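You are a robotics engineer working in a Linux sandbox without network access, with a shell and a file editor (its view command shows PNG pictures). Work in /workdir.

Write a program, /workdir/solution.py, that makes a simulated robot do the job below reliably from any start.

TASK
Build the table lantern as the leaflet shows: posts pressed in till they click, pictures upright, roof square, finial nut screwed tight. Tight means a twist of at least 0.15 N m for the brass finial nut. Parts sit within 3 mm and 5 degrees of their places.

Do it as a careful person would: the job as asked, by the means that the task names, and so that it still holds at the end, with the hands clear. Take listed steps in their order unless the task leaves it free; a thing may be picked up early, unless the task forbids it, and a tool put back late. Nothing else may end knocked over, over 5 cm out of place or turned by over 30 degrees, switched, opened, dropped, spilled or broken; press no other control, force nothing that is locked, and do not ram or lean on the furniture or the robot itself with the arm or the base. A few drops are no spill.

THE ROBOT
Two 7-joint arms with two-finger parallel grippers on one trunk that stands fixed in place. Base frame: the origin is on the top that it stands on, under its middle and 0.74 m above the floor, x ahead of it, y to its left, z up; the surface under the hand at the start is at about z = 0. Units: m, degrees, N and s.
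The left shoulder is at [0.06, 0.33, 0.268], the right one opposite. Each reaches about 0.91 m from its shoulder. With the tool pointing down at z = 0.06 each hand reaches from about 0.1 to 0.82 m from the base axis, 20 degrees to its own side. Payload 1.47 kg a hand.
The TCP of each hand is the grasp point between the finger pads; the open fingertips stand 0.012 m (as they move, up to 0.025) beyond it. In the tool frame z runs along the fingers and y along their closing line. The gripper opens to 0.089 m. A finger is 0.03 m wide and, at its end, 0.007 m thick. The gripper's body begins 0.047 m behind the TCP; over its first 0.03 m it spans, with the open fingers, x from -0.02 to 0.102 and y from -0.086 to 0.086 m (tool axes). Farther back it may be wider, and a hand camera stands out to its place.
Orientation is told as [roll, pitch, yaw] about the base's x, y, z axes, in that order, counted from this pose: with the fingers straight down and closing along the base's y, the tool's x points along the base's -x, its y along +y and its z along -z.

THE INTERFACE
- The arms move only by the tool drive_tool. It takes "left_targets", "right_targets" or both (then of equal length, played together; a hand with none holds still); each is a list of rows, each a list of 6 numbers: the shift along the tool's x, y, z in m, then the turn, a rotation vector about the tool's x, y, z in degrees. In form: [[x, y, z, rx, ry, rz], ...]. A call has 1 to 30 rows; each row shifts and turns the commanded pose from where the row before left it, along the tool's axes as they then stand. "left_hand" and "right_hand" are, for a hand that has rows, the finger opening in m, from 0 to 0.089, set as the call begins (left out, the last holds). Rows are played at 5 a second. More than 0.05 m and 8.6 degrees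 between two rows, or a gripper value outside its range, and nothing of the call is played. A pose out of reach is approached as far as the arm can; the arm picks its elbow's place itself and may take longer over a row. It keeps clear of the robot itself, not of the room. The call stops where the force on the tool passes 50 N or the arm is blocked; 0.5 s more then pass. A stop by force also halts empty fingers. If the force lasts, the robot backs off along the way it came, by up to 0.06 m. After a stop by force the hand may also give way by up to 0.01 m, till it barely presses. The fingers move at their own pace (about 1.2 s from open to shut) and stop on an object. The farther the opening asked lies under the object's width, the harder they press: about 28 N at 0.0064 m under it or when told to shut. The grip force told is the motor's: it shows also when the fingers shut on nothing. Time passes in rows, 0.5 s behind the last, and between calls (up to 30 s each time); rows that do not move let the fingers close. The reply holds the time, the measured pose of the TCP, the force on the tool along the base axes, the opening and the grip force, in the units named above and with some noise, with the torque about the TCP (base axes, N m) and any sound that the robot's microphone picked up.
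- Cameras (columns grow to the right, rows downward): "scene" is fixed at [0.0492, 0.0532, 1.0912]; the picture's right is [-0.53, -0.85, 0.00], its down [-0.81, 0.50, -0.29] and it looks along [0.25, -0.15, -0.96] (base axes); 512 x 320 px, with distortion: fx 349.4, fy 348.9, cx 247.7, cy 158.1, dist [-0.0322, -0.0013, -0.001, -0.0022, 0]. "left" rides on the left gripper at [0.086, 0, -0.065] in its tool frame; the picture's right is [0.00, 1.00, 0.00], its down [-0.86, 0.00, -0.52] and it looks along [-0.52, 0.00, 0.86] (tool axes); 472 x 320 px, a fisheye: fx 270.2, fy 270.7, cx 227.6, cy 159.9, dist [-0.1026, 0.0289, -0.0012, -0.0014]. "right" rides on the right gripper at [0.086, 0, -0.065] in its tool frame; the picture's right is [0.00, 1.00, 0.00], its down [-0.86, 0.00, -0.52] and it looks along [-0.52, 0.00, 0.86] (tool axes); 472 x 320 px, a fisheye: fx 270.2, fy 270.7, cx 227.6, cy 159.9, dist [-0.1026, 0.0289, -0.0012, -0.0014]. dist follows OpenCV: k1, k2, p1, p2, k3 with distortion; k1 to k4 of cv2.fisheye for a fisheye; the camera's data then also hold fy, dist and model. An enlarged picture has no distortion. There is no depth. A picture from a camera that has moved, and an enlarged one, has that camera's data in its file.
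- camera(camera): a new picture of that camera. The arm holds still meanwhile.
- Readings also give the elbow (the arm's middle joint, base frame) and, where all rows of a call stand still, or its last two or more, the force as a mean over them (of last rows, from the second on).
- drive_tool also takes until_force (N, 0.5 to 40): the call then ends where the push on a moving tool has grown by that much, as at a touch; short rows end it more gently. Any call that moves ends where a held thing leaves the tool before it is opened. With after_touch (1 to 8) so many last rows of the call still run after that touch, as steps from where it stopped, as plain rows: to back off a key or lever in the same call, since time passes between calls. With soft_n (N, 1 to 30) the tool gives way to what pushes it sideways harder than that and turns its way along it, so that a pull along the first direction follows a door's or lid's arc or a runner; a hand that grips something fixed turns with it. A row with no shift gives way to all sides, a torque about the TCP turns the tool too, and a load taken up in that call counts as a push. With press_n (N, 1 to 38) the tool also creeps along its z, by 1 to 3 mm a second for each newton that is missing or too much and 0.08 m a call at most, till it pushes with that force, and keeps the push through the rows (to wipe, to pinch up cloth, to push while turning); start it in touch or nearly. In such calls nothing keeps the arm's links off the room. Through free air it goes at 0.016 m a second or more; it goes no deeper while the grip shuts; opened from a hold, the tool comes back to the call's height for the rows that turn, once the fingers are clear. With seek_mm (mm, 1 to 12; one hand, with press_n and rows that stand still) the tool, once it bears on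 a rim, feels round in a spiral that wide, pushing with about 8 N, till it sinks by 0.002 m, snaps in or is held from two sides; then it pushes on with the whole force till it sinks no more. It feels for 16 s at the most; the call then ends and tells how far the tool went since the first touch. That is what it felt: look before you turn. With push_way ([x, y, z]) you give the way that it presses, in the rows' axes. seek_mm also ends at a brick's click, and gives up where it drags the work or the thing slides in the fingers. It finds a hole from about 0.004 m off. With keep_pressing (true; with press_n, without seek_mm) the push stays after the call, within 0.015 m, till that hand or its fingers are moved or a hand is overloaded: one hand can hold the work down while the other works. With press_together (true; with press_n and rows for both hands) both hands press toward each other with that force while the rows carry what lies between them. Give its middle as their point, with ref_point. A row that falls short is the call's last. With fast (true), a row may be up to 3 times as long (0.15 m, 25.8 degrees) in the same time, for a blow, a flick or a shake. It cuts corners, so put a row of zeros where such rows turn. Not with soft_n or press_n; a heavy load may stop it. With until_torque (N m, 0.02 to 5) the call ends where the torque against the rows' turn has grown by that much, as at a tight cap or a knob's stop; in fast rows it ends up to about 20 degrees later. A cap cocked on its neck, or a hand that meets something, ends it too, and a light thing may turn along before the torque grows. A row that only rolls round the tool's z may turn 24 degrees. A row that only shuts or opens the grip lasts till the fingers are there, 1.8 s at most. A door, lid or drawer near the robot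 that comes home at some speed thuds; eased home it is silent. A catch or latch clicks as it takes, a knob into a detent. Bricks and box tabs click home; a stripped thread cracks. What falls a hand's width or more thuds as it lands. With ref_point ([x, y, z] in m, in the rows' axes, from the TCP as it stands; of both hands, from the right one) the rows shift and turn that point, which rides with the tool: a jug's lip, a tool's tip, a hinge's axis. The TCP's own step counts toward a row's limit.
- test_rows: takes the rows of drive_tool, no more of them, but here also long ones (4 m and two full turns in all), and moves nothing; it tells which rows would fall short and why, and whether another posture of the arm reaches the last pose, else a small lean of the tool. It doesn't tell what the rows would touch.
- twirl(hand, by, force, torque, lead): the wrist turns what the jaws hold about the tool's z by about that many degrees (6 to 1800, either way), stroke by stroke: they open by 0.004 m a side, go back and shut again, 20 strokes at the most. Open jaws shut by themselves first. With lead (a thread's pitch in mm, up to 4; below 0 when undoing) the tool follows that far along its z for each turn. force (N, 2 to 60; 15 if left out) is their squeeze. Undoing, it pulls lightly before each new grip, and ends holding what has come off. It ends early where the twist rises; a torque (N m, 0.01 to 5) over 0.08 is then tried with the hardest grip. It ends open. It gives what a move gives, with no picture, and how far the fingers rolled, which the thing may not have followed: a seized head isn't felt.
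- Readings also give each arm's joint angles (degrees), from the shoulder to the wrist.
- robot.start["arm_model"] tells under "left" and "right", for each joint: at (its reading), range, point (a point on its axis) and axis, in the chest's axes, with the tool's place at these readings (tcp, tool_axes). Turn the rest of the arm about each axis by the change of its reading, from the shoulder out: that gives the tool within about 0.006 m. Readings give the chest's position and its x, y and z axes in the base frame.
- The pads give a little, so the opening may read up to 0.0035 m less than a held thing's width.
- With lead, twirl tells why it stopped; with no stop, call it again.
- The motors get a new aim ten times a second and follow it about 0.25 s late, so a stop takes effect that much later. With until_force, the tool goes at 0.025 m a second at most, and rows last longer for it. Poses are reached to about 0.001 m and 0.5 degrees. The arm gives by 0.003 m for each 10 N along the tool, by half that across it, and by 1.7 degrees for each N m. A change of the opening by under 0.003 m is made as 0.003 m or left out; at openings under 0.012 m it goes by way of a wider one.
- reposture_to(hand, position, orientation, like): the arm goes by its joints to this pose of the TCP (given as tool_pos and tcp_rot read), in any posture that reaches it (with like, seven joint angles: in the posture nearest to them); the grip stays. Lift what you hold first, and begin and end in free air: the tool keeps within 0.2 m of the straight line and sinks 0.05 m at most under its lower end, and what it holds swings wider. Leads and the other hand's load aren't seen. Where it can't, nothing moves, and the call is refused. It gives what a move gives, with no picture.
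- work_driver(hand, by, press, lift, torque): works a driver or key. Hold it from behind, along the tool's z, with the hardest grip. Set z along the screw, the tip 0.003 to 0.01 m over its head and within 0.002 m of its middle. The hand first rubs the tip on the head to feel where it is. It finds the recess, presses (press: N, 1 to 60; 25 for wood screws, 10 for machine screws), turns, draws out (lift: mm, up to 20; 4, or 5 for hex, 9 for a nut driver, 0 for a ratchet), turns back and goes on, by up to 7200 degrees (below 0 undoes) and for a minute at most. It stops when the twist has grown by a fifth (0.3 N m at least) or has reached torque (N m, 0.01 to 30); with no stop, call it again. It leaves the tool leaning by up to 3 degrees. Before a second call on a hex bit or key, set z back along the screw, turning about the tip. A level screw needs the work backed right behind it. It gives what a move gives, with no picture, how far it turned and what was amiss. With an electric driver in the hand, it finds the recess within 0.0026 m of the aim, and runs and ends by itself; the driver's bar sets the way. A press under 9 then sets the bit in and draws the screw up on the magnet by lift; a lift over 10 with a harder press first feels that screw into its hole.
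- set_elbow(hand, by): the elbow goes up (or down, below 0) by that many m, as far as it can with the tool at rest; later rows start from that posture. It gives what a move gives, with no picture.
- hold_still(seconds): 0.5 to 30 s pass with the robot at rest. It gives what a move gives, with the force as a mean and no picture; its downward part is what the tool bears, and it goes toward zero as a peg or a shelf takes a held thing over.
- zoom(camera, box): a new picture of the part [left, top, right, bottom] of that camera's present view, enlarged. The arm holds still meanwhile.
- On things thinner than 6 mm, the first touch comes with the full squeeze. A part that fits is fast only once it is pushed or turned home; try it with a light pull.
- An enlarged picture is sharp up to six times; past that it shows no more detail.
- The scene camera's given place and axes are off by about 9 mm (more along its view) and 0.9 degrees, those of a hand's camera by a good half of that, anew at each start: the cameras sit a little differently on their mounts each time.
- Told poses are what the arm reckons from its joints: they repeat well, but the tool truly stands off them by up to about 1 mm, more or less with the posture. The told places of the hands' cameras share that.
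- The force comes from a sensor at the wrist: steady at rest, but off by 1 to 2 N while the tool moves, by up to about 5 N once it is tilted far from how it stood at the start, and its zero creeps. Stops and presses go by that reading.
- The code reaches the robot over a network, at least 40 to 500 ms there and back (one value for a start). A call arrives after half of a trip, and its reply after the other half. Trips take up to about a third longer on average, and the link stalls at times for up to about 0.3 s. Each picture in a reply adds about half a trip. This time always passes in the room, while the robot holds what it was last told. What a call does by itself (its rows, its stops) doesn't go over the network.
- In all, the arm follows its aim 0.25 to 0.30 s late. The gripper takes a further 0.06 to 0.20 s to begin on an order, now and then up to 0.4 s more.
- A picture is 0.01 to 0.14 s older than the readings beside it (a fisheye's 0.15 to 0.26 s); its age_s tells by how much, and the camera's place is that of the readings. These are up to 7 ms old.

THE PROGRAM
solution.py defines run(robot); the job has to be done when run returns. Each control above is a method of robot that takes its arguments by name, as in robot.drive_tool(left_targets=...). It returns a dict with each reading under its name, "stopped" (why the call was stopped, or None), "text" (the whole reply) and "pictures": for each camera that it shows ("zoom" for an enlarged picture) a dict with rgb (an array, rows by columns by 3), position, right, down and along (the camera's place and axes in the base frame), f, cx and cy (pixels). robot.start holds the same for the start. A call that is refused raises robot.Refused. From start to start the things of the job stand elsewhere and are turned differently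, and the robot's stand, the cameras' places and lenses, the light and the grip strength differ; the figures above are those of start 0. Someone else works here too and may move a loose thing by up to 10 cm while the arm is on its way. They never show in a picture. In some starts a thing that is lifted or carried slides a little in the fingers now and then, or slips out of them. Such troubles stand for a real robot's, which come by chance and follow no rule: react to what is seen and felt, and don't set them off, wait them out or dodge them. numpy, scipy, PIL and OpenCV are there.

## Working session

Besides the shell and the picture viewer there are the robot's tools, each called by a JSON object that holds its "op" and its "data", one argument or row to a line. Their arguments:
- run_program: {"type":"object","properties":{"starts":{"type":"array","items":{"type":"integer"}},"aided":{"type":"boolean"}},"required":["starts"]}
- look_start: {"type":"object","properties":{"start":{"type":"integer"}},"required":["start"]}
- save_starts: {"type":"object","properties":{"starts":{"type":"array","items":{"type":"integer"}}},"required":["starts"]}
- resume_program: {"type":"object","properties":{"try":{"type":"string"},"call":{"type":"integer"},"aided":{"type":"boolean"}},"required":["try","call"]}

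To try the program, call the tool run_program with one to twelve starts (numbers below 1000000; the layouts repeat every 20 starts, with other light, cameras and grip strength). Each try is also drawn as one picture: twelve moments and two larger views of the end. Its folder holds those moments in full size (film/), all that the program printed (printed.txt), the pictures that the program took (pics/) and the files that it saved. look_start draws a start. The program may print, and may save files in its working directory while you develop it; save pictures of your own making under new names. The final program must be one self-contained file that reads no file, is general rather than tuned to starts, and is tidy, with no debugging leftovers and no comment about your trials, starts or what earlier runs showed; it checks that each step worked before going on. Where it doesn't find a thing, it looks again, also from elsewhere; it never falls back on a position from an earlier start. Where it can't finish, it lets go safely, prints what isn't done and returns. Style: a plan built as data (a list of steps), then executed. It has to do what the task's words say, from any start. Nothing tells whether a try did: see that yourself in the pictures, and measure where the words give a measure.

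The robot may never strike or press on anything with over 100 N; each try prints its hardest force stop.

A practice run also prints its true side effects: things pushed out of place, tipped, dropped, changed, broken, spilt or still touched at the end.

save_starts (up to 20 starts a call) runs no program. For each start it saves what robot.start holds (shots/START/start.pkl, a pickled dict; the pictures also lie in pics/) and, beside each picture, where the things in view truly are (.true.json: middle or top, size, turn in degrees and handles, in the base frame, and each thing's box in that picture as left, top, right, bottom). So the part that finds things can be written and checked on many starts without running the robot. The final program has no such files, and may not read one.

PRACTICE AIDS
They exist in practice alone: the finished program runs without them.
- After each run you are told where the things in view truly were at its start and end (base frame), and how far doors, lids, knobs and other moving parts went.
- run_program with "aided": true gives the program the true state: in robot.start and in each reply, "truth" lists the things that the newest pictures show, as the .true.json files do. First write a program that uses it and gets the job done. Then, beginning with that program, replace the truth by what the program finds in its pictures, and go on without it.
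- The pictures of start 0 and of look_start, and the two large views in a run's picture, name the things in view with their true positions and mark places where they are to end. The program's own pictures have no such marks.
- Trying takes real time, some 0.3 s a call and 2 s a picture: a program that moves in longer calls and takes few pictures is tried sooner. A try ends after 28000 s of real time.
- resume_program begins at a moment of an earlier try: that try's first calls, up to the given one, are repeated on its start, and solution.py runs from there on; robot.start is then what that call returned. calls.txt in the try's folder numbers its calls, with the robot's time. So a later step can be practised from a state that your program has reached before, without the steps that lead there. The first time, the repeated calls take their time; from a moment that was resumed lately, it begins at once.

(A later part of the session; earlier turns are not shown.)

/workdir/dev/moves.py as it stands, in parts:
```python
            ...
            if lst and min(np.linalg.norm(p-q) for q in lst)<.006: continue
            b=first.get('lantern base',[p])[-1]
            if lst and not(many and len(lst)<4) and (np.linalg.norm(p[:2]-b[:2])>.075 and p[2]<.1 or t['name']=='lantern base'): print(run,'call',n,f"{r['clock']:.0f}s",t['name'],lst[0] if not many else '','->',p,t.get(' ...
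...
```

```bash
cd /workdir; cat dev/src/c_find.py dev/src/d_hand.py
```

```text
# ---------------------------------------------------------------- finding things on the table

CELL = 4 * MM
GRID = np.stack(np.meshgrid(np.arange(-0.04, 0.84, CELL), np.arange(-0.8, 0.6, CELL), indexing="ij"), axis=2)
COLOURS = ("red", "brown", "brass", "white", "black")


def ramp(value, low, high):
    return np.clip((value - low) / (high - low), 0, 1)


def colour_maps(view):
    """How much each pixel has of each colour, judged against the table's; the last map tells if it counts."""
    logs = np.log(view.rgb.astype(np.float32) + 6)
    shades = np.dstack([logs[..., 0] - logs[..., 1], logs[..., 1] - logs[..., 2], logs.mean(axis=2)])
    table = spots(np.arange(0.1, 0.55, 0.02), np.arange(-0.66, 0.45, 0.02), [0])
    shades -= np.median(sample(shades, view.project(table[view.shows(table)])[None])[0], axis=0)
    warm, yellow, light = shades.transpose(2, 0, 1)
    glare = ramp(view.rgb[..., 1].astype(np.float32), 225, 245) * ramp(view.rgb[..., 0].astype(np.float32), 245, 252)
    counts = np.ones_like(light)
    for shape, pose in view.in_front:
        for solid in shape.solids:
            pixels = view.project(carry(pose, skin_of(solid, 0.02)))
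            cv2.fillConvexPoly(counts, cv2.convexHull(pixels.astype(np.int32)), 0)
    maps = [ramp(warm - 0.5 * yellow, 0.06, 0.16),
            ramp(-light, 0.4, 0.8) * ramp(warm, 0.06, 0.16),
            np.maximum(ramp(yellow, 0.25, 0.55) * ramp(yellow - warm, 0.15, 0.45), glare),
            ramp(-yellow, 0.04, 0.1) * ramp(-warm, 0.02, 0.06) * ramp(light, -0.6, -0.3),
            ramp(-light, 0.4, 0.8) * ramp(warm, 0.25, 0.15) * ramp(yellow, 0.4, 0.2), 1]
    return np.array([cv2.GaussianBlur(counts * colour, (0, 0), 0.8) for colour in maps])


class Survey:
    """Wide pictures of the table, laid over one another level by level."""

    def __init__(self, views):
        self.views, self.maps, self.layers = views, [colour_maps(view) for view in views], {}

    def layer(self, z):
        """The share of the pictures that show each colour at each cell, at about the given height."""
        level = round(z / 0.008)
        if level not in self.layers:
            points = np.dstack([GRID, np.full(GRID.shape[:2], level * 0.008)])
            total = 0
            for view, maps in zip(self.views, self.maps):
                pixels = view.project(points).astype(np.float32)
                total = total + np.array([cv2.remap(image, pixels, None, cv2.INTER_LINEAR) for image in maps])
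            self.layers[level] = dict(zip(COLOURS, total[:-1] / np.maximum(total[-1], 1.3)))
        return self.layers[level]

    def colour_score(self, shape, pose):
        """How well the colours at that pose agree with the shape's."""
        score = 0
        for colour, points, weight in shape.probes:
            for point in carry(pose, points):
                cell = np.clip((point[:2] - GRID[0, 0]) / CELL, 0, np.array(GRID.shape[:2]) - 1).round().astype(int)
                score += self.layer(point[2])[colour][tuple(cell)] * weight / len(points)
        return score

    def candidates(self, shape, yaws, taken):
        """Poses at which the shape's colours show, the best first, clear of the `taken` items."""
        rows, columns = GRID.shape[:2]
        scores = np.zeros((len(yaws), rows, columns), np.float32)
        for score, yaw in zip(scores, yaws):
            for colour, points, weight in shape.probes:
                for x, y, z in carry(flat(yaw=yaw), points):
                    i, j = round(x / CELL), round(y / CELL)
                    part = self.layer(z)[colour][max(i, 0):rows + min(i, 0), max(j, 0):columns + min(j, 0)]
                    score[max(-i, 0):rows - max(i, 0), max(-j, 0):columns - max(j, 0)] += part * (weight / len(points))
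        best, turn = scores.max(axis=0), scores.argmax(axis=0)
        for other, pose in taken:
            cells = (carry(pose, other.points)[:, 1::-1] - GRID[0, 0, ::-1]) / CELL
            border = cv2.convexHull(cells.round().astype(np.int32))
            cv2.polylines(cv2.fillConvexPoly(best, border, 0), [border], True, 0, round(0.024 / CELL))
        while best.max() > 0:
            cell = np.unravel_index(best.argmax(), best.shape)
            yield flat(*GRID[cell], 0, yaws[turn[cell]])
            best[np.linalg.norm(GRID - GRID[cell], axis=2) < 0.03] = 0

    def find(self, lot, taken):
        """Where the items of a lot show best, after a merit that is about 1.5 for a clear find."""
        group = Group([Item(shape, inverse(lot[0].pose) @ pose) for shape, pose in lot])
        spans, yaws = {X: 8 * MM, Y: 8 * MM}, [0.0]
        if lot[0].shape not in ROUND:
            spans[YAW] = 0.014 / group.radius
            yaws = np.arange(0, 2 * np.pi, 1.5 * CELL / group.radius)
        best = 0, lot
        for pose in [*itertools.islice(self.candidates(group, yaws, taken), 3), lot[0].pose]:
            fits = [fit(self.views, Item(group, pose), spans, taken)]
            items = [Item(shape, fits[0].pose @ offset) for shape, offset in group.items]
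            for item in items[1:]:
                play = {Y: 2 * MM, ROLL: 2.5 * DEG} if item.shape is PANEL else {X: 2 * MM, Y: 2 * MM}
                fits.append(fit(self.views, item, play, taken + [other for other in items if other is not item]))
            merits = [self.colour_score(item.shape, found.pose) + found.score for item, found in zip(items, fits)]
            if min(merits[1:] or merits) > best[0]:
                best = min(merits[1:] or merits), [Item(item.shape, found.pose) for item, found in zip(items, fits)]
        return best


# ---------------------------------------------------------------- a hand

STILL = [0.0] * 6
OPEN = 0.089


class Hand:
    """One arm with its gripper and its camera."""

    def __init__(self, robot, name):
        self.robot, self.name = robot, name
        self.side = 1 if name == "left" else -1
        self.shoulder = np.array([0.06, 0.33 * self.side])
        self.mount, self.calibrated = np.zeros(6), False
        self.clicked = False            # whether a click was heard since the fingers last moved
        self.read(robot.start)
        self.aim, self.readings = self.pose, 1
        picture = robot.start["pictures"][name]
        axes = Rotation.from_matrix(np.column_stack([picture["right"], picture["down"], picture["along"]]))
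        self.lens = View(picture, pose_of(picture["position"], axes.as_rotvec()), self.mount)
        self.camera = inverse(self.pose) @ self.lens.told
        self.load = None                # what it holds, as an Item in the tool's frame
        self.origin = None              # where that was taken from

    def read(self, reply):
        turn = Rotation.from_euler("xyz", reply[self.name + "_tcp_rot"], degrees=True).as_rotvec()
        self.pose = pose_of(reply[self.name + "_tool_pos"], turn) @ DOWN
        self.opening = reply[self.name + "_opening"]
        self.joints = np.array(reply[self.name + "_joint angles"]) * DEG
        self.force = np.array(reply[self.name + "_force"])
        self.stopped = reply["stopped"] or ""
        self.clicked |= "snap" in reply["text"] or "click" in reply["text"]

    def held(self):
        return Item(self.load.shape, self.pose @ self.load.pose)

    def holds(self, width):
        return max(width - 3.5 * MM, 1.5 * MM) < self.opening < width + 2.5 * MM

    def gap(self, target):
        """How far the held part is above the target."""
        return self.held().pose[2, 3] - target[2, 3]

    def polar(self, tool):
        """A tool pose as radius, bearing and height from the shoulder, the wrist's twist, and the lean."""
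        x, y = tool[:2, 3] - self.shoulder
        bearing, yaw = np.arctan2(y, x), yaw_of(tool @ DOWN)
        twist = self.side * (yaw - bearing) % (2 * np.pi)
        return np.array([np.hypot(x, y), bearing, tool[2, 3], twist, *turn_of(flat(yaw=-yaw) @ tool @ DOWN)])

    def from_polar(self, polar):
        radius, bearing, z, twist = polar[:4]
        x, y = self.shoulder + radius * np.array([np.cos(bearing), np.sin(bearing)])
        return flat(x, y, z, bearing + self.side * twist) @ pose_of(turn=polar[4:]) @ DOWN

    def arc(self, start, goal, step=0.04):
        """Poses from start to goal that swing round the shoulder and keep the wrist within its range."""
        a, b = self.polar(start), self.polar(goal)
        if abs(wrap(a[3])) < 45 * DEG and np.allclose(start[:3, :3], self.aim[:3, :3]):
            a[3] = wrap(a[3]) + 2 * np.pi * (self.joints[6] > 0)
        d = b - a
        length = np.linalg.norm([d[0], d[1] * max(a[0], b[0]), d[2]])
        turning = np.hypot(d[1] + self.side * d[3], np.linalg.norm(d[4:]))
        count = int(np.ceil(max(length / step, turning / (7.5 * DEG), 1)))
        return [self.from_polar(a + d * k / count) for k in range(1, count + 1)]

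    @staticmethod
    def straight(start, goal, step=0.02):
        shift, turn = goal[:3, 3] - start[:3, 3], turn_of(inverse(start) @ goal)
        count = int(np.ceil(max(np.linalg.norm(shift) / step, np.linalg.norm(turn) / (5 * DEG), 1)))
        return [shifted(start, shift * k / count) @ pose_of(turn=turn * k / count) for k in range(1, count + 1)]

    def rows_along(self, path):
        steps = [inverse(a) @ b for a, b in zip([self.aim] + path, path)]
        return [[*map(float, step[:3, 3]), *map(float, turn_of(step) / DEG)] for step in steps]

    def follow(self, path, opening=None, **options):
        """Drives the tool through the poses. Tells whether it got to the last one.

        The rows count from the commanded pose, which is not told: `aim` keeps track of it.
        """
        if opening is not None:
            options[self.name + "_hand"] = float(np.clip(opening, 0, OPEN))
        for first in range(0, len(path), 30):
            start, part = self.aim, path[first:first + 30]
            self.read(self.robot.drive_tool(**{self.name + "_targets": self.rows_along(part)}, **options))
            if "as much as was asked" in self.stopped:
                way = part[-1][:3, 3] - start[:3, 3]
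                self.aim = shifted(start, way * (way @ (self.pose - start)[:3, 3]) / (way @ way))
                return False
            miss = inverse(part[-1]) @ self.pose
            if self.stopped or np.linalg.norm(miss[:3, 3]) > 6 * MM or np.linalg.norm(turn_of(miss)) > 2 * DEG:
                self.aim, self.readings = self.pose, 1
                return False
            self.aim, self.readings = part[-1], self.readings + 1
            if np.linalg.norm(self.force) < 3:
                share = 1 / min(self.readings, 6)
                self.aim = self.aim @ pose_of(miss[:3, 3] * share * 1.3, turn_of(miss) * share)
        return True

    def move(self, goal, step=0.02, rest=0, **options):
        return self.follow(self.straight(self.aim, goal, step) + [goal] * rest, **options)

    def sink(self, depth, force, step=0.004):
        """Goes straight down until the push grows by `force`, by `depth` at the most."""
        return self.move(raised(self.aim, -depth), step, until_force=force)

    def depth(self):
        """How far the fingers and what they hold reach below the TCP."""
        return max(0.0255, carry(self.load.pose, self.load.shape.points)[:, 2].max() if self.load else 0)

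    def strain(self, tool):
        """How far a tool pose lies outside the arm's easy reach."""
        wrist = tool[:3, 3] - 0.247 * tool[:3, 2] - [*self.shoulder, 0.268]
        span = np.hypot(np.hypot(*wrist[:2]) - 0.076, wrist[2])
        return max(0, span - 0.61, 0.14 - span)

    def route(self, goal, floor):
        """Poses that lead to the goal: up, across with everything above the height `floor`, and down."""
        height = floor + self.depth()
        up, over = (raised(pose, max(0, height - pose[2, 3])) for pose in (self.aim, goal))
        rise = self.straight(self.aim, up, 0.03) if up[2, 3] > self.aim[2, 3] + 2 * MM else []
        return rise + self.arc(up, over) + self.straight(over, goal, 0.03)

    def reaches(self, path):
        """Whether the arm can follow the path."""
        path = path[::-1][::max(1, len(path) // 8)][::-1]
        return "fall short" not in self.robot.test_rows(**{self.name + "_targets": self.rows_along(path)})["text"]

    def grip(self, opening):
        self.follow([self.aim] * 2, opening)
        self.clicked = False

    def rest(self, seconds=0.5):
        self.read(self.robot.hold_still(seconds=seconds))

    def twirl(self, degrees, torque):
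        """Screws on what lies between the fingers. Tells whether the twist rose to the torque."""
        self.read(self.robot.twirl(hand=self.name, by=degrees, force=15, torque=torque, lead=1.0))
        self.aim, self.readings = self.pose, 1
        return "rose to the torque" in self.stopped

    def unwind(self):
        """Brings the elbow back over the arm, with the tool where it is."""
        _, bearing, _, twist = self.polar(self.pose)[:4] / DEG
        turn = Rotation.from_matrix((self.pose @ DOWN)[:3, :3]).as_euler("xyz", degrees=True)
        posture = [float(-self.side * bearing), -29, 0, 127, 0, 82, float(twist - 180)]
        with contextlib.suppress(self.robot.Refused):
            self.read(self.robot.reposture_to(hand=self.name, position=self.pose[:3, 3].tolist(),
                                              orientation=turn.tolist(), like=posture))
            self.aim, self.readings = self.pose, 1

    def eyeing(self, point, distance, twist, pitch=0.0, off_axis=10 * DEG):
        """A tool pose from which the camera sees the point, `off_axis` away from the fingers."""
        bearing = np.arctan2(*(point[:2] - self.shoulder)[::-1])
        tool = flat(yaw=bearing + self.side * twist) @ pose_of(turn=(0, pitch, 0)) @ DOWN
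        sight = carry(tool @ self.camera, distance * np.array([0, -np.sin(off_axis), np.cos(off_axis)]))
        return shifted(tool, point - sight)

    def view_from(self, tool):
        """The camera's model for a tool pose, good for projecting only."""
        self.lens.told = tool @ self.camera
        self.lens.set_mount(self.mount)
        return self.lens

    def look(self, points=None, margin=0.01):
        """A picture, enlarged to the given points if there are any."""
        if points is None:
            picture = self.robot.camera(camera=self.name)["pictures"][self.name]
        else:
            lens = self.view_from(self.pose)
            pixels = np.clip(lens.project(points), 0, lens.size)
            half = max(30, np.ptp(pixels, axis=0).max() / 2 + margin / lens.pixel_size(points.mean(axis=0)))
            half = np.minimum(half, lens.size / 2)
            middle = np.clip((pixels.min(axis=0) + pixels.max(axis=0)) / 2, half, lens.size - half)
            box = [int(v) for v in (*(middle - half), *(middle + half))]
            picture = self.robot.zoom(camera=self.name, box=box)["pictures"]["zoom"]
        return View(picture, self.pose @ self.camera, self.mount, [Item(finger_shape(self.opening), self.pose)])
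```

```bash
cd /workdir; cat dev/src/e_job.py
```

```text
# ---------------------------------------------------------------- the job

# width: between the fingers; grip: height of the TCP on the part; gap: opening for the approach;
# period: the turn after which the part is the same; aside: how far it is held aside to see the lantern
Kind = namedtuple("Kind", "name shape width grip gap period aside")
KINDS = {kind.name: kind for kind in [
    Kind("socket", SOCKET, 0.046, 0.0405, 0.070, 15 * DEG, 0),
    Kind("candle", CANDLE, 0.037, 0.060, 0.060, 15 * DEG, 0),
    Kind("post", POST, 0.018, 0.134, 0.040, QUARTER, 0),
    Kind("panel", PANEL, 0.004, 0.127, 0.024, np.pi, 0),
    Kind("frame", FRAME, 0.006, 0.047, 0.030, QUARTER, 0.05),
    Kind("roof", ROOF, 0.030, 0.054, 0.055, QUARTER, 0.08),
    Kind("nut", NUT, 0.026, 0.028, 0.050, 15 * DEG, 0),
]}

# seat: the part's place on the base; entry: how far above it the part first meets the lantern;
# loose: how far above it the part may lie before it is fastened
Step = namedtuple("Step", "name kind seat entry loose fasten")

# Where the hands look for things: x, y and the wrist's twist in degrees. The last is for looking again.
STATIONS = {"left": [(0.33, 0.0, 50), (0.27, 0.22, 100), (0.36, -0.05, 215), (0.40, 0.18, 175)],
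            "right": [(0.34, -0.18, 50), (0.30, -0.42, 95), (0.38, -0.25, 200), (0.48, -0.50, 150)]}
# Views of the base for calibrating a camera: twist in degrees, distance, pitch in degrees.
CLOSE_VIEWS = [(230, 0.29, 0), (170, 0.29, 20), (110, 0.30, 0), (50, 0.40, 0)]
# Where a part that meets a rim is tried next.
TAPS = np.vstack([(0, 0), ring(1.0 * MM, 0, 5)[[0, 2, 4, 1, 3], :2], ring(2.2 * MM, 0, 9)[:, :2]])
ATTEMPTS = 5


class Job:
    """The two hands, and what is known of the table and of the lantern."""

    def __init__(self, robot):
        self.robot = robot
        self.hands = [Hand(robot, "right"), Hand(robot, "left")]
        self.lots, self.missing = dict(LOTS), set(LOTS)
        self.base = flat()              # pose of the lantern's base
        self.built = []                 # Items on the base, in its frame
        self.surveys, self.surveyed = 0, False
        self.tried = []                 # tool poses already chosen in this step

    def lantern(self, levels=(-1, 1)):
        items = [Item(BASE, flat()), *self.built]
        newest = [item for item in items if item.shape is items[-1].shape]
        return Item(Group(items, levels, items[:1] if len(items) < 4 else newest), self.base)

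    def loose(self, but=None):
        return [item for name, lot in self.lots.items() if name not in self.missing for item in lot if item is not but]

    def obstacles(self, places, reach, but=None):
        """Points of the things that stand within reach of any of the places, seen from above."""
        points = np.vstack([carry(pose, shape.skin) for shape, pose in [self.lantern(), *self.loose(but)]])
        near = np.any([np.hypot(*(points[:, :2] - place[:2, 3]).T) < reach for place in places], axis=0)
        return np.vstack([points[near], (0, 0, -1)])

    # ------------------------------------------------------------ getting about

    def route(self, hand, goal):
        """A way to the goal that leads over everything."""
        reach = 0.03 + max(0.05, hand.load.shape.radius if hand.load else 0)
        tallest = self.obstacles([hand.aim, *hand.arc(hand.aim, goal)], reach)[:, 2].max()
        return hand.route(goal, max(tallest, 0.183, self.lantern().shape.top) + 0.03)

    def park(self, hand):
        twist = np.clip(hand.polar(hand.aim)[3], 60 * DEG, 200 * DEG)
        goal = hand.from_polar([0.33, hand.side * 50 * DEG, 0.35, twist, 0, 0, 0])
        if apart(hand.pose, goal) > 0.03:
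            hand.follow(self.route(hand, goal))
        if apart(hand.pose, goal) < 0.03 and abs(hand.joints[2]) > 50 * DEG and not hand.load:
            hand.unwind()

    def make_way(self, hand):
        for other in self.hands:
            if other is not hand:
                self.park(other)

    def travel(self, hand, goal, opening=None):
        self.make_way(hand)
        if not hand.follow(self.route(hand, goal) + [goal] * 2, opening):
            raise Trouble(f"the {hand.name} hand did not get where it was sent")

    # ------------------------------------------------------------ finding things

    def overview(self, hand):
        """Wide pictures of the hand's side of the table, from other places each time."""
        views = []
        aside = 0.04 * min(self.surveys, 1) * np.array([np.cos(2 * self.surveys), np.sin(2 * self.surveys), 0])
        for x, y, twist in STATIONS[hand.name][:4 if self.surveys else 3]:
            self.make_way(hand)
            goal = hand.eyeing([x, y, 0] + aside, 0.5, twist * DEG, 20 * DEG)
            hand.follow(self.route(hand, goal) + [goal] * 2, OPEN)
            views.append(hand.look())
        return views

    def calibrate(self, hand, wide):
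        """Finds how the hand's camera sits, from views of the base from several sides."""
        views = []
        for twist, distance, pitch in CLOSE_VIEWS:
            goal = hand.eyeing(carry(self.base, (0, 0, 0.03)), distance, twist * DEG, pitch * DEG)
            self.make_way(hand)
            hand.follow(self.route(hand, goal) + [goal] * 2)
            views.append(hand.look(carry(self.base, BASE.points), 0.02))
        spans = {X: 0.02, Y: 0.02, Z: 0.012, YAW: 5 * DEG}
        fits = [fit([view], Item(BASE, self.base), spans, (), (0, 0, 0.03)) for view in views + wide]
        good = [(view, found.pose) for view, found in zip(views + wide, fits) if found.score > 0.5 and found.count > 100]
        if sum(view in views for view, _ in good) < 3:
            raise Lost("the base is not where it was")
        mount, base, borne = calibrate(*zip(*good))
        if borne < 0.75:
            raise Lost("the views of the base do not agree")
        hand.mount, hand.calibrated, self.base = mount, True, base
        for view in wide:
            view.set_mount(mount)

    def survey(self):
        """Finds the lantern and all that still lies on the table."""
        wide = {hand: self.overview(hand) for hand in self.hands if not hand.load}
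        self.surveys += 1
        views = sum(wide.values(), [])
        survey = Survey(views)
        merit, (lantern,) = survey.find([self.lantern()], [])
        if merit < 0.9:
            raise Lost("the lantern's base was not found")
        self.base = lantern.pose
        for hand in reversed(wide):
            if not hand.calibrated:
                self.calibrate(hand, wide[hand])
                survey = Survey(views)
        taken = [self.lantern()]
        for name, lot in self.lots.items():
            merit, items = survey.find(lot, taken) if lot else (0, lot)
            if merit > 1.0:
                self.lots[name] = items
                self.missing.discard(name)
            taken += [] if name in self.missing else self.lots[name]
        self.surveyed = True

    # ------------------------------------------------------------ taking a part

    def awkwardness(self, hand, tool, opening, obstacles):
        """The cost of a tool pose: nearness to things, turn of the wrist, and having been tried."""
        twist = hand.polar(tool)[3]
        if not 25 * DEG < twist < 335 * DEG:
            return np.inf
        room = room_for(tool, opening, obstacles)
        repeats = sum(apart(tool, old) < 0.02 and abs(yaw_of(inverse(old) @ tool)) < 40 * DEG for old in self.tried)
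        return ((abs(twist - hand.polar(hand.aim)[3]) + abs(twist - 150 * DEG)) * MM + 0.006 * repeats
                + max(0, 0.012 - room) * (1 if room else 3) + hand.strain(tool))

    def grasps(self, step, item):
        """The ways to take the item for the step, as cost, hand and tool pose."""
        kind, seat = step.kind, self.base @ step.seat
        obstacles = self.obstacles([item.pose], 0.15, item)
        height = max(0.213, self.lantern().shape.top + 0.03)
        stops = [flat(*item.pose[:2, 3], height), flat(*seat[:2, 3], height), seat]
        for hand in self.hands:
            cost = (max(hand.strain(raised(stop, kind.grip) @ DOWN) for stop in stops) + 0.01 * apart(hand.pose, seat)
                    + 0.05 * max(np.hypot(*(stop[:2, 3] - hand.shoulder)) for stop in stops))
            for yaw in np.arange(0, 359 * DEG, kind.period):
                for lean in np.array([0, 15, 25] if kind.shape is FRAME else [0]) * DEG:
                    tool = item.pose @ flat(z=kind.grip + 0.015 * lean, yaw=yaw) @ pose_of(turn=(0, -lean, 0)) @ DOWN
                    yield cost + 0.025 * lean + self.awkwardness(hand, tool, kind.gap, obstacles), hand, tool

    def choose(self, step):
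        """The part to take next, with the hand and the tool pose for it."""
        items = [item for item in self.loose() if item.shape is step.kind.shape]
        if not items:
            raise Lost(f"the {step.kind.name} was not found")
        options = [(*grasp, item) for item in items for grasp in self.grasps(step, item) if np.isfinite(grasp[0])]
        for _, hand, tool, item in sorted(options, key=lambda option: option[0])[:16]:
            self.make_way(hand)
            if hand.opening > step.kind.gap + 4 * MM:
                hand.grip(step.kind.gap)
            if hand.reaches(self.route(hand, tool)):
                self.tried.append(tool)
                return item, hand, tool
        raise Lost(f"no {step.kind.name} is within reach")

    def take(self, step):
        kind = step.kind
        item, hand, tool = self.choose(step)
        grasp = inverse(item.pose) @ tool
        clear = kind.shape.top - kind.grip + 0.035
        self.travel(hand, raised(tool, clear + 0.04), kind.gap)
        spans = {X: 0.012, Y: 0.012}
        spans.update({} if kind.shape in ROUND else {YAW: 6 * DEG})
        spans.update({ROLL: 3 * DEG} if kind.shape is PANEL else {})
        view = hand.look(carry(item.pose, kind.shape.points), 0.015)
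        found = fit([view], item, spans, [self.lantern(), *self.loose(item)], (0, 0, min(kind.shape.top, kind.grip + 0.02)))
        if found.score < 0.5:
            raise Lost(f"the {kind.name} is not where it was")
        tool = found.pose @ grasp
        hand.move(raised(tool, clear))
        if not hand.move(tool, until_force=6):
            raise Lost(f"the fingers met something on the way to the {kind.name}")
        hand.grip(0)
        if not hand.holds(kind.width):
            hand.grip(kind.gap)
            raise Lost(f"the fingers did not close on the {kind.name}")
        x, _, z = carry(inverse(hand.pose) @ found.pose, grasp[:3, 3])
        hand.load, hand.origin = Item(kind.shape, pose_of((x, 0, z)) @ inverse(grasp)), found.pose
        self.lots = {name: [other for other in lot if other is not item] for name, lot in self.lots.items()}
        hand.move(raised(hand.aim, 0.03), 0.008)
        return hand

    # ------------------------------------------------------------ putting it in

    def choose_seat(self, hand, step):
        """Of the part's equal turns on its seat, the one that suits the hand best."""
        obstacles = self.obstacles([self.base @ step.seat], 0.15)

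        def tool_at(seat):
            return raised(self.base @ seat @ inverse(hand.load.pose), -0.008)

        seats = [step.seat @ flat(yaw=yaw) for yaw in np.arange(0, 359 * DEG, step.kind.period)]
        seat = min(seats, key=lambda seat: self.awkwardness(hand, tool_at(seat), step.kind.gap, obstacles))
        self.tried.append(tool_at(seat))
        return seat

    def check_load(self, hand, kind):
        """Measures how the part sits in the fingers."""
        if not hand.holds(kind.width):
            raise Trouble(f"the {kind.name} slipped out of the fingers")
        view = hand.look(carry(hand.held().pose, kind.shape.points), 0.012)
        grasp = inverse(hand.load.pose)
        yaw = yaw_of(grasp @ DOWN)
        body = Group([Item(kind.shape, flat(yaw=-yaw))])
        spans = {X: 0.4 * MM if kind.shape in (PANEL, NUT) else 2 * MM, Y: 1.5 * MM, Z: 0.015}
        spans.update({PITCH: 2 * DEG} if kind.shape in (POST, PANEL) else {})
        spans.update({YAW: 3 * DEG} if kind.shape in (FRAME, ROOF) else {})
        found = fit([view], Item(body, hand.held().pose @ flat(z=-0.008, yaw=yaw)), spans, (), (0, 0, kind.grip))
        seen = inverse(hand.pose) @ found.pose @ flat(yaw=-yaw)
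        if found.score > 0.4:
            seen[1, 3] = hand.load.pose[1, 3]
            if PITCH in spans and lean_of(grasp @ seen) < 2 * DEG:
                seen[:3, :3] = hand.load.pose[:3, :3]
            hand.load = Item(kind.shape, seen)

    def check_lantern(self, hand, level):
        """Measures where the lantern stands, by its edges at about the given height."""
        lantern = self.lantern((min(level, 0.185) - 0.02, level + 0.02))
        view = hand.look(carry(self.base, block(0.068, 0.068, min(level, 0.185), level)), 0.005)
        found = fit([view], lantern, {X: 6 * MM, Y: 6 * MM, YAW: 2 * DEG}, [*self.loose(), hand.held()], (0, 0, level))
        if found.score < 0.45:
            raise Lost("the lantern is not where it was")
        self.base = found.pose

    def put(self, hand, step):
        """Brings the held part to its seat. Returns the seat, turned as the part lies on it."""
        seat = self.choose_seat(hand, step)
        pointing = self.base @ seat @ inverse(hand.load.pose) @ DOWN
        lookout = raised(upright(pointing), step.entry + 0.035 + 0.07 * lean_of(pointing))
        self.travel(hand, lookout @ flat(x=step.kind.aside) @ DOWN)
        self.check_load(hand, step.kind)
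        self.check_lantern(hand, step.seat[2, 3] + step.entry)
        if step.kind.aside:
            hand.move(raised(self.base @ seat @ inverse(hand.load.pose), step.entry + 0.03))
        if not self.insert(hand, self.base @ seat, step.entry, step.loose):
            raise Trouble(f"the {step.name} does not go in")
        return seat

    @staticmethod
    def insert(hand, target, entry, loose):
        """Lowers the held part on its target, feeling round for the way in where it meets a rim."""
        goal = target @ inverse(hand.load.pose)
        hand.move(raised(goal, entry + 6 * MM), 0.01)
        for tap, shift in enumerate(TAPS):
            if tap:
                hand.follow([raised(hand.aim, 3 * MM), shifted(goal, (*shift, hand.aim[2, 3] - goal[2, 3] + 3 * MM))])
            for force in (4, 9):
                hand.sink(hand.gap(target) + 8 * MM, force, 0.005 if entry > 0.05 else 0.004)
                if hand.opening < 1.5 * MM:
                    return False
                if hand.gap(target) < loose:
                    return True
                if tap and hand.gap(target) > entry - 1 * MM:
                    break
        return False

    def let_go(self, hand, step, seat):
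        """Opens the hand, and checks that the part stays on its seat."""
        shape = step.kind.shape
        hand.grip(step.kind.gap)
        hand.load = None
        hand.move(raised(hand.aim, shape.top - step.kind.grip + 0.08), 0.025, rest=2)
        item = Item(shape, self.base @ seat)
        view = hand.look(carry(item.pose, shape.points), 0.01)
        spans = {X: 4 * MM, Y: 4 * MM, **({} if shape in ROUND else {YAW: 5 * DEG})}
        found = fit([view], item, spans, [self.lantern()], (0, 0, shape.top))
        self.built.append(Item(shape, seat))
        if found.score < 0.45:
            print(f"The {step.name} does not show on its seat.")

    # ------------------------------------------------------------ steps and their troubles

    def carry_out(self, step):
        self.tried = []
        for attempt in range(1, ATTEMPTS + 1):
            try:
                if not self.surveyed:
                    self.survey()
                hand = next((hand for hand in self.hands if hand.load), None) or self.take(step)
                seat = self.put(hand, step)
                step.fasten(hand, self.base @ seat)
                self.let_go(hand, step, seat)
                return
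            except Trouble as trouble:
                print(f"{step.name}: {trouble}")
                if attempt == ATTEMPTS:
                    raise
                self.recover(step, trouble)

    def recover(self, step, trouble):
        self.surveyed &= not isinstance(trouble, Lost)
        for hand in self.hands:
            if hand.load:
                hand.rest(1.5)
            if hand.load and not hand.holds(step.kind.width):
                self.lots[step.name] = [Item(hand.load.shape, flat(*hand.pose[:2, 3]))]
                self.missing.add(step.name)
                hand.load, self.surveyed = None, False
            if not hand.load:
                self.park(hand)

    def finish(self):
        """Puts back whatever is still held, and takes the hands away."""
        for hand in self.hands:
            if hand.load:
                self.make_way(hand)
                hand.follow(self.route(hand, raised(hand.origin @ inverse(hand.load.pose), 0.04)))
                self.insert(hand, hand.origin, 0.024, 4 * MM)
                hand.grip(hand.opening + 0.02)
                hand.load = None
        for hand in self.hands:
            self.park(hand)


def settle(hand, seat):
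    """Presses a part that lies loose down on its seat."""
    if hand.gap(seat) > 1.5 * MM:
        hand.sink(0.012, 9, 0.002)


def click(hand, seat):
    """Presses a post in, harder each time, till it is heard to click."""
    for force in (19, 25, 33):
        if hand.clicked:
            return
        hand.sink(0.04, force, 0.002)
    if not hand.clicked:
        raise Trouble("the post does not click")


def screw(hand, seat):
    """Turns the nut down its thread till it is tight."""
    for _ in range(6):
        if hand.twirl(1800, 0.25) and hand.gap(seat) < 3 * MM:
            return
    hand.grip(0)
    raise Trouble("the nut does not get tight")


PLAN = [
    Step("socket", KINDS["socket"], flat(z=0.014), 0.016, 0.004, settle),
    Step("candle", KINDS["candle"], flat(z=0.018), 0.030, 0.004, settle),
    *[Step(f"post {k + 1}", KINDS["post"], flat(0.05 * i, 0.05 * j, 0.016), 0.014, 0.005, click)
      for k, (i, j) in enumerate(CORNERS)],
    *[Step(f"panel {k + 1}", KINDS["panel"], flat(yaw=k * QUARTER) @ flat(0, 0.05, 0.030), 0.153, 0.004, settle)
      for k in range(4)],
    Step("top frame", KINDS["frame"], flat(z=0.170), 0.013, 0.004, settle),
    Step("roof", KINDS["roof"], flat(z=0.186), 0.056, 0.004, settle),
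    Step("finial nut", KINDS["nut"], flat(z=0.230), 0.012, 0.009, screw),
]


def run(robot):
    job, steps = Job(robot), list(PLAN)
    try:
        for hand in job.hands[::-1]:
            job.park(hand)
        while steps:
            job.carry_out(steps[0])
            steps.pop(0)
        print("The lantern is built.")
    except (Trouble, robot.Refused) as trouble:
        print(f"Stopped, as {trouble}. Not done: {', '.join(step.name for step in steps)}.")
    job.finish()
```

```bash
cd /workdir; cat dev/src/z_dev.py
```

```text
# ================================================================ DEV ONLY
import pickle as _pk, os as _os, time as _time
_fit, _n = fit, [0]
def overlay(view, item, others=(), col=(0, 255, 0), im=None):
    if im is None: im = cv2.resize((255 * (view.rgb / 255.) ** 0.7).astype('uint8'), None, fx=1.5, fy=1.5, interpolation=cv2.INTER_CUBIC)
    e = view.visible_edges(item, others)
    for u in view.project(carry(item.pose, e[:, :3])):
        cv2.circle(im, tuple(int(round((c * 1.5 + .25) * 16)) for c in u), 18, col, -1, cv2.LINE_AA, 4)
    return im
def shape_name(s):
    if isinstance(s, Group): return '+'.join(dict.fromkeys(shape_name(i.shape)[:4] for i in s.items))
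    return next((k for k, v in globals().items() if v is s), '?')
def show(p): return f"[{p[0,3]*1e3:.1f} {p[1,3]*1e3:.1f} {p[2,3]*1e3:.1f} | {np.round(turn_of(flat(yaw=-yaw_of(p))@p)[:2]/DEG,1)} yaw {yaw_of(p)/DEG:.1f}]"
SAVE_FITS = True
def fit(views, item, spans, others=(), pivot=(0, 0, 0)):
    r = _fit(views, item, spans, others, pivot)
    if SAVE_FITS and getattr(views[0], 'tag', None) is not None:
        tag = views[0].tag; _n[0] += 1
        d = inverse(item.pose) @ r.pose; piv = np.array(pivot, float)
        print(f"    fit {tag} {shape_name(item.shape)} {show(r.pose)} d={np.round((carry(d,piv)-piv)*1e3,1)} {np.round(turn_of(d)/DEG,1)} score {r.score:.2f} n {r.count}")
        _os.makedirs('fits', exist_ok=True)
        name = f'fits/{tag}.jpg'
        if _os.path.exists(name): name = f'fits/{tag}_{_n[0]}.jpg'
        cv2.imwrite(name, overlay(views[0], Item(item.shape, r.pose), others)[..., ::-1])
    return r
_look = Hand.look
def _look2(self, *a, **k):
    v = _look(self, *a, **k); v.tag = self.robot.n; return v
Hand.look = _look2
class Spy:
    def __init__(s, robot):
        s._r = robot; s.start = robot.start; s.Refused = robot.Refused; s.n = 0; s.truth = {}
        s.f = open('log.pkl', 'wb'); _pk.dump(('start', {}, robot.start), s.f)
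    def __getattr__(s, name):
        def call(**k):
            try: r = getattr(s._r, name)(**k)
            except s.Refused as e:
                _pk.dump((name, k, ('refused', str(e))), s.f); s.f.flush(); print('   REFUSED', name, e); raise
            s.n += 1; _pk.dump((name, k, r), s.f); s.f.flush()
            if 'truth' in r: s.last_truth = r['truth']
            if name == 'test_rows' and 'every row' not in r['text']: print(f'  #{s.n} test:', r['text'][:260])
            if name not in ('zoom', 'camera', 'test_rows'):
                h = k.get('hand') or ('left' if 'left_targets' in k else 'right' if 'right_targets' in k else getattr(s, 'h', 'left')); s.h = h
                opts = ' '.join(f'{a}={round(b,4) if isinstance(b,float) else b}' for a, b in k.items() if not a.endswith('targets') and a != 'hand')
                extra = ' / '.join(l for l in r['text'].split('\n') if not l.startswith(('left_', 'right_', 'chest', 'clock', 'left joints', 'right joints', 'head pan')))
                extra = extra.replace("the force on the tool changed by as much as was asked", "FORCE").replace("; the commanded pose now lies on the row's line, as far along as the tool got", "")
                print(f"  #{s.n} {r['clock']:.0f}s {name[:5]} {h[0]}{len(k.get(h+'_targets',[]))} {opts} p={np.round(np.array(r[h+'_tool_pos'])*1e3,1).tolist()} r={r[h+'_tcp_rot']} F={r[h+'_force']} T={r[h+'_torque']} o={r[h+'_opening']*1e3:.1f} g={r[h+'_gripper_force']} J={[round(j) for j in r[h+'_joint angles']]} {extra}".replace(', ', ','))
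            return r
        return call
def _dump(items): return [(shape_name(s), p) for s, p in items]
def _undump(items): return [Item(globals()[s], p) for s, p in items]
def save_job(job, name, **more):
    _os.makedirs('states', exist_ok=True)
    _pk.dump(dict(n=job.robot.n, base=job.base, lots={k: _dump(v) for k, v in job.lots.items()}, missing=job.missing, surveys=job.surveys, surveyed=job.surveyed, built=_dump(job.built), more=more,
                  hands=[dict(mount=h.mount, cal=h.calibrated, aim=h.aim, trust=h.readings, camera=h.camera, origin=h.origin, load=h.load and _dump([h.load])) for h in job.hands]), open(f'states/{name}.pkl', 'wb'))
    print(f'=== state {name} at call {job.robot.n}')
def load_job(robot, run_dir, name):
    st = _pk.load(open(f'/workdir/runs/{run_dir}/states/{name}.pkl', 'rb')); now = robot.start
    first = glob.glob(f'/workdir/runs/*_start{run_dir.split("start")[1]}/log.pkl')
    robot.start = next(r for r in (_pk.load(open(f, 'rb'))[2] for f in sorted(first)) if r['clock'] == 0)
    job = Job(robot); job.base, job.lots, job.built = st['base'], {k: _undump(v) for k, v in st['lots'].items()}, _undump(st['built']); robot.n = st['n']
    job.missing, job.surveys, job.surveyed = st['missing'], st['surveys'], st['surveyed']
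    for h, d in zip(job.hands, st['hands']):
        h.read(now); h.mount, h.calibrated, h.aim, h.readings, h.camera, h.origin, h.load = d['mount'], d['cal'], d['aim'], d['trust'], d['camera'], d['origin'], d['load'] and _undump(d['load'])[0]
    return job
import glob
def _wrap(cls, name, before=None, after=None, static=False):
    old = getattr(cls, name)
    def new(*a, **k):
        if before: before(*a, **k)
        r = old(*a, **k)
        if after: after(r, *a, **k)
        return r
    setattr(cls, name, staticmethod(new) if static else new)
_target = [None]
def _step(job, step):
    save_job(job, f's{[s.name for s in PLAN].index(step.name)}'); print('STEP', step.name)
_wrap(Job, 'carry_out', _step)
_wrap(Job, 'recover', lambda job, step, t: save_job(job, f'r{job.robot.n}'))
_wrap(Job, 'insert', lambda h, t, *a: _target.__setitem__(0, t), static=True)
_wrap(Hand, 'sink', None, lambda r, h, *a: h.load and print('    touch', show(inverse(_target[0]) @ h.held().pose)))
_wrap(Job, 'calibrate', None, lambda r, job, h, w: print('CAL', h.name, np.round(h.mount[:3] * 1e3, 2), np.round(h.mount[3:] / DEG, 2), show(job.base)))
_wrap(Job, 'choose', None, lambda r, job, step: print('    chose', r[1].name, show(r[2] @ DOWN), 'polar', np.round(r[1].polar(r[2])[[0, 3]] / [1, DEG], 2), 'room', round(1e3 * room_for(r[2], step.kind.gap, job.obstacles([r[2]], .15, r[0])), 1)))
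def _quiet(*a):
    global SAVE_FITS; SAVE_FITS = False
def _found(r, S, lot, taken):
    global SAVE_FITS; SAVE_FITS = True
    print('    find', shape_name(lot[-1].shape), len(lot), f'{r[0]:.2f}', show(r[1][0].pose), f'moved {apart(r[1][0].pose, lot[0].pose)*1e3:.0f}')
_wrap(Survey, 'find', _quiet, _found)
_old_load = [None]
_wrap(Job, 'check_load', lambda job, h, k: _old_load.__setitem__(0, h.load.pose), lambda r, job, h, k: print('    in hand moved', np.round((h.load.pose - _old_load[0])[:3, 3] * 1e3, 1), np.round(turn_of(h.load.pose @ inverse(_old_load[0])) / DEG, 1)))
_run = run
def run(robot):
    t = _time.process_time()
    import contextlib
    with open('dev.txt', 'w', buffering=1) as f, contextlib.redirect_stdout(f):
        try: _run(Spy(robot))
        finally:
            print('cpu', round(_time.process_time() - t))
    for l in open('dev.txt'):
        if not l.startswith((' ', 'CAL', 'STEP', '===')): print(l[:200].rstrip())
```

```bash
cd /workdir; cat dev/moves.py; sed -i "s/first.get('lantern base',\[p\])\[-1\]/(first.get('lantern base') or [p])[-1]/" dev/moves.py; python3 dev/moves.py '019_*'; cat dev/stats.py; cat dev/pr.py
```

```text
exec(open('/workdir/dev/off.py').read())
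for d in sorted(glob.glob('/workdir/runs/'+sys.argv[1])):
    run=d.split('/')[-1]; L=log(run); first={}; held=set()
    for n,(c,k,r) in enumerate(L):
        for t in r.get('truth',[]) if c in('start','zoom','camera') else []:
            p=np.array(t['centre']); lst=first.setdefault(t['name'],[])
            many=t['name'] in('lantern post','painted panel')
            if lst and min(np.linalg.norm(p-q) for q in lst)<.006: continue
            b=first.get('lantern base',[p])[-1]
            if lst and not(many and len(lst)<4) and (np.linalg.norm(p[:2]-b[:2])>.075 and p[2]<.1 or t['name']=='lantern base'): print(run,'call',n,f"{r['clock']:.0f}s",t['name'],lst[0] if not many else '','->',p,t.get('yaw'))
            lst.append(p)
import sys,re,glob
for pat in sys.argv[1:]:
  for f in sorted(glob.glob(f'/workdir/runs/{pat}/dev.txt'),key=lambda f:(f.split('/')[-2][:3],int(f.split('start')[1].split('/')[0]))):
    t=open(f).read(); print('==',f.split('/')[-2])
    for blk in t.split('STEP ')[1:]:
        name=blk.split('\n')[0]; out=[]
        body=blk[blk.index('chose'):] if 'chose' in blk else blk
        taps=0
        for l in body.split('\n'):
            m=re.match(r'\s+fit \d+ (\S+) .*d=\[(.*?)\] \[(.*?)\] score (\S+) n (\d+)',l)
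            if 'touch [' in l: taps+=1; last=l.split()[3] if l.split()[1]!='[' else l.split()[4]; continue
            if taps and not l.startswith('  #'): out.append(f'taps{taps}>{last}'); taps=0
            if m: out.append(f"{'L' if m[1].startswith('BASE') else ''}{float(m[4])*100:.0f}"+(f"({max(abs(float(v)) for v in m[2].split()[:2]):.0f})" if max(abs(float(v)) for v in m[2].split()[:2])>2.5 else ''))
            elif 'in hand moved' in l:
                v=[float(x) for x in re.findall(r'-?\d+\.\d*',l)]
                if max(map(abs,v))>1.2: out.append(f'SL{v[0],v[2],v[4],v[5]}'.replace(' ',''))
            elif 'chose' in l: out.append(l.split()[1][0])
            elif l and not l.startswith((' ','=','cpu','CAL')): out.append('!'+l[-30:])
        print(f'{name[:9]:9}',' '.join(out))
import sys,re
run=sys.argv[1]; a=sys.argv[2] if len(sys.argv)>2 else None; b=sys.argv[3] if len(sys.argv)>3 else None
import glob
t=open((glob.glob(f'/workdir/runs/{run}/dev.txt')+glob.glob(f'/workdir/runs/{run}*/dev.txt')+glob.glob(f'/workdir/runs/{run}*/printed.txt'))[0]).read()
if a and a!='-': t=t[t.index(a):]
if b and b!='-': t=t[:t.index(b,1)]
brief='-b' in sys.argv
for l in t.split('\n'):
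    if brief and l.startswith('  #') and not re.search('press|seek|stopped|sound|click|thud|test|twirl',l): continue
    l=re.sub(r' T=\[[^]]*\]','',l) if brief else l
    print(l.strip().replace('stopped in ','').replace(' (left hand)','').replace(' (right hand)','')[:300])Traceback (most recent call last):
  File "/workdir/dev/moves.py", line 10, in <module>
    if lst and not(many and len(lst)<4) and (np.linalg.norm(p[:2]-b[:2])>.075 and p[2]<.1 or t['name']=='lantern base'): print(run,'call',n,f"{r['clock']:.0f}s",t['name'],lst[0] if not many else '','->',p,t.get('yaw'))
                                                                                                                                               ~^^^^^^^^^
KeyError: 'clock'
```

```bash
cd /workdir; python3 dev/stats.py '019_*'; ls runs/019_start1; cat runs/019_start1/printed.txt
```

```text
== 019_start1
socket    r 86 85 L94 taps1>0.6 86
candle    r 78 82 SL(-0.7,1.3,0.0,0.0) L86 taps1>-0.1 83
post 1    r 86 98 SL(0.0,2.0,0.0,-0.0) L72 taps2>-16.0 79
post 2    r 82 80 SL(0.0,2.4,0.0,-0.0) L82 taps2>-16.6 79
post 3    r 82 72 SL(-1.6,0.4,0.0,-0.0) L77 taps2>-14.7 79
post 4    r 86 88 SL(0.8,2.7,0.0,-0.0) L67 taps2>-15.8 80
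panel 1   r 91 80 SL(0.1,5.8,0.0,-0.0) L85 taps1>1.0 97
panel 2   r 92 96 L80 taps1>-1.8 100
panel 3   r 80 96 L88 taps1>0.0 97
panel 4   r 84 96 L80 taps1>-1.0 93
top frame r 90 95 SL(0.4,3.9,-0.0,0.1) L80 taps1>0.2 98
roof      r 91 97 L88 taps3>-0.6 89
finial nu r 71 82 L83 taps3>6.3 73 !The lantern is built.
== 019_start5
socket    r 77 86 L97 taps1>0.7 70
candle    l 89 89 L92 taps1>-0.1 75
post 1    r 81 84 L78 taps2>-0.9 82
post 2    r 85 84 SL(0.8,-1.3,0.0,0.0) L79 taps2>1.2 85
post 3    r 84 68 L72 taps2>-1.1 83
post 4    r 77 92 L80 taps2>-0.1 79
panel 1   r 86 96 L88 taps1>-0.0 100
panel 2   r 73 94 L83 taps1>0.2 95
panel 3   r 84 96 L82 taps1>0.2 98
panel 4   r 74 96 L86 taps1>-0.6 98
top frame r 95 97 L81 taps1>-0.2 96
roof      r 95 95 L96 taps1>0.2 84
finial nu l 82 75 L88 taps4>6.7 76 !The lantern is built.
== 019_start8
socket    r 76 87 L99 taps1>1.0 77
candle    r 77 90 L93 taps1>0.1 79
post 1    r 79 88 L93 taps2>-13.1 91
post 2    r 87 82 SL(0.2,-2.1,0.0,-0.0) L93 taps3>1.5 82
post 3    r 84 91 L90 taps2>-14.3 84
post 4    r 85 89 L90 taps2>-14.9 92
panel 1   r 70(13) 82 SL(3.7,22.6,0.0,-0.0) L82 taps30>128.3 ! 1: the panel 1 does not go in 81 SL(4.0,-7.6,0.0,-0.0) L81 taps30>133.0 ! 1: the panel 1 does not go in 90 SL(4.5,-12.8,2.3,-0.0) L81 taps30>145.6 ! 1: the panel 1 does not go in 97 SL(0.7,-3.9,0.0,-0.0) L77 taps30>145.4 ! 1: the panel 1 does not go in 78 SL(3.2,-2.9,0.0,-0.0) L82 taps30>145.3 ! 1: the panel 1 does not go in !, top frame, roof, finial nut. taps16>27.4
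== 019_start14
socket    r 60 92 SL(0.8,-1.5,0.0,0.0) L96 taps1>1.1 51
candle    l 93 83 SL(-0.8,1.4,-0.0,0.0) L94 taps1>-0.5 90
post 1    l 81 96 L93 taps3>-13.3 82
post 2    l 78 90 L89 taps2>-13.8 89
post 3    l 82 81 L85 taps3>-13.8 82
post 4    l 79 88 SL(-1.8,1.1,0.0,0.0) L87 taps2>-14.6 85
panel 1   r 91 89 SL(0.4,1.4,-0.0,0.0) L78 taps1>-1.6 97
panel 2   r 100 73 SL(-3.2,19.3,0.0,0.0) L81 taps6>-5.8 78
panel 3   r 97 89 L83 taps1>-1.5 83
panel 4   r 93 83 SL(-2.5,14.6,0.0,-0.0) L72 taps2>-8.4 98
top frame r 82 99 L74 taps1>0.8 92
roof      r 64 89 L93 taps1>1.1 63
finial nu l 83 78 L91 taps1>6.4 80 !The lantern is built.
== 019_start17
socket    r 86 83 L98 taps1>1.1 77
candle    r 80 85 L84 taps1>0.0 90
post 1    r 86 77 L89 taps2>-14.5 85
post 2    r 85 56 L84 taps2>-14.5 86
post 3    r 89 75 L75 taps2>-13.4 88
post 4    r 89 ! did not get where it was sent ! did not get where it was sent ! did not get where it was sent ! did not get where it was sent ! did not get where it was sent !, top frame, roof, finial nut. taps1>0.3
== 019_start19
socket    r 94 97 L98 taps1>0.8 92
candle    r 86 83 SL(-0.8,1.4,0.0,0.0) L94 taps1>-0.5 81
post 1    r 88 70 L95 taps2>-0.0 85
post 2    r 85 78 L94 taps2>0.1 84
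post 3    l 79 82 L87 taps2>0.2 87
post 4    l 79 89 L80 taps3>-0.7 84
panel 1   r 86 94 L85 taps1>0.7 98
panel 2   r 86 96 L84 taps1>0.2 100
panel 3   r 70 97 L84 taps1>-0.2 100
panel 4   r 76(3) 100 L80 taps1>-0.9 98
top frame r 91 95 L78 taps1>0.1 95
roof      r 89 96 L88 taps2>0.1 85
finial nu r 81 73 L83 taps1>6.7 78 !The lantern is built.
calls.txt
dev.txt
film
film.png
fits
log.pkl
pics
printed.txt
solution.py
states
The lantern is built.
cpu 30
```

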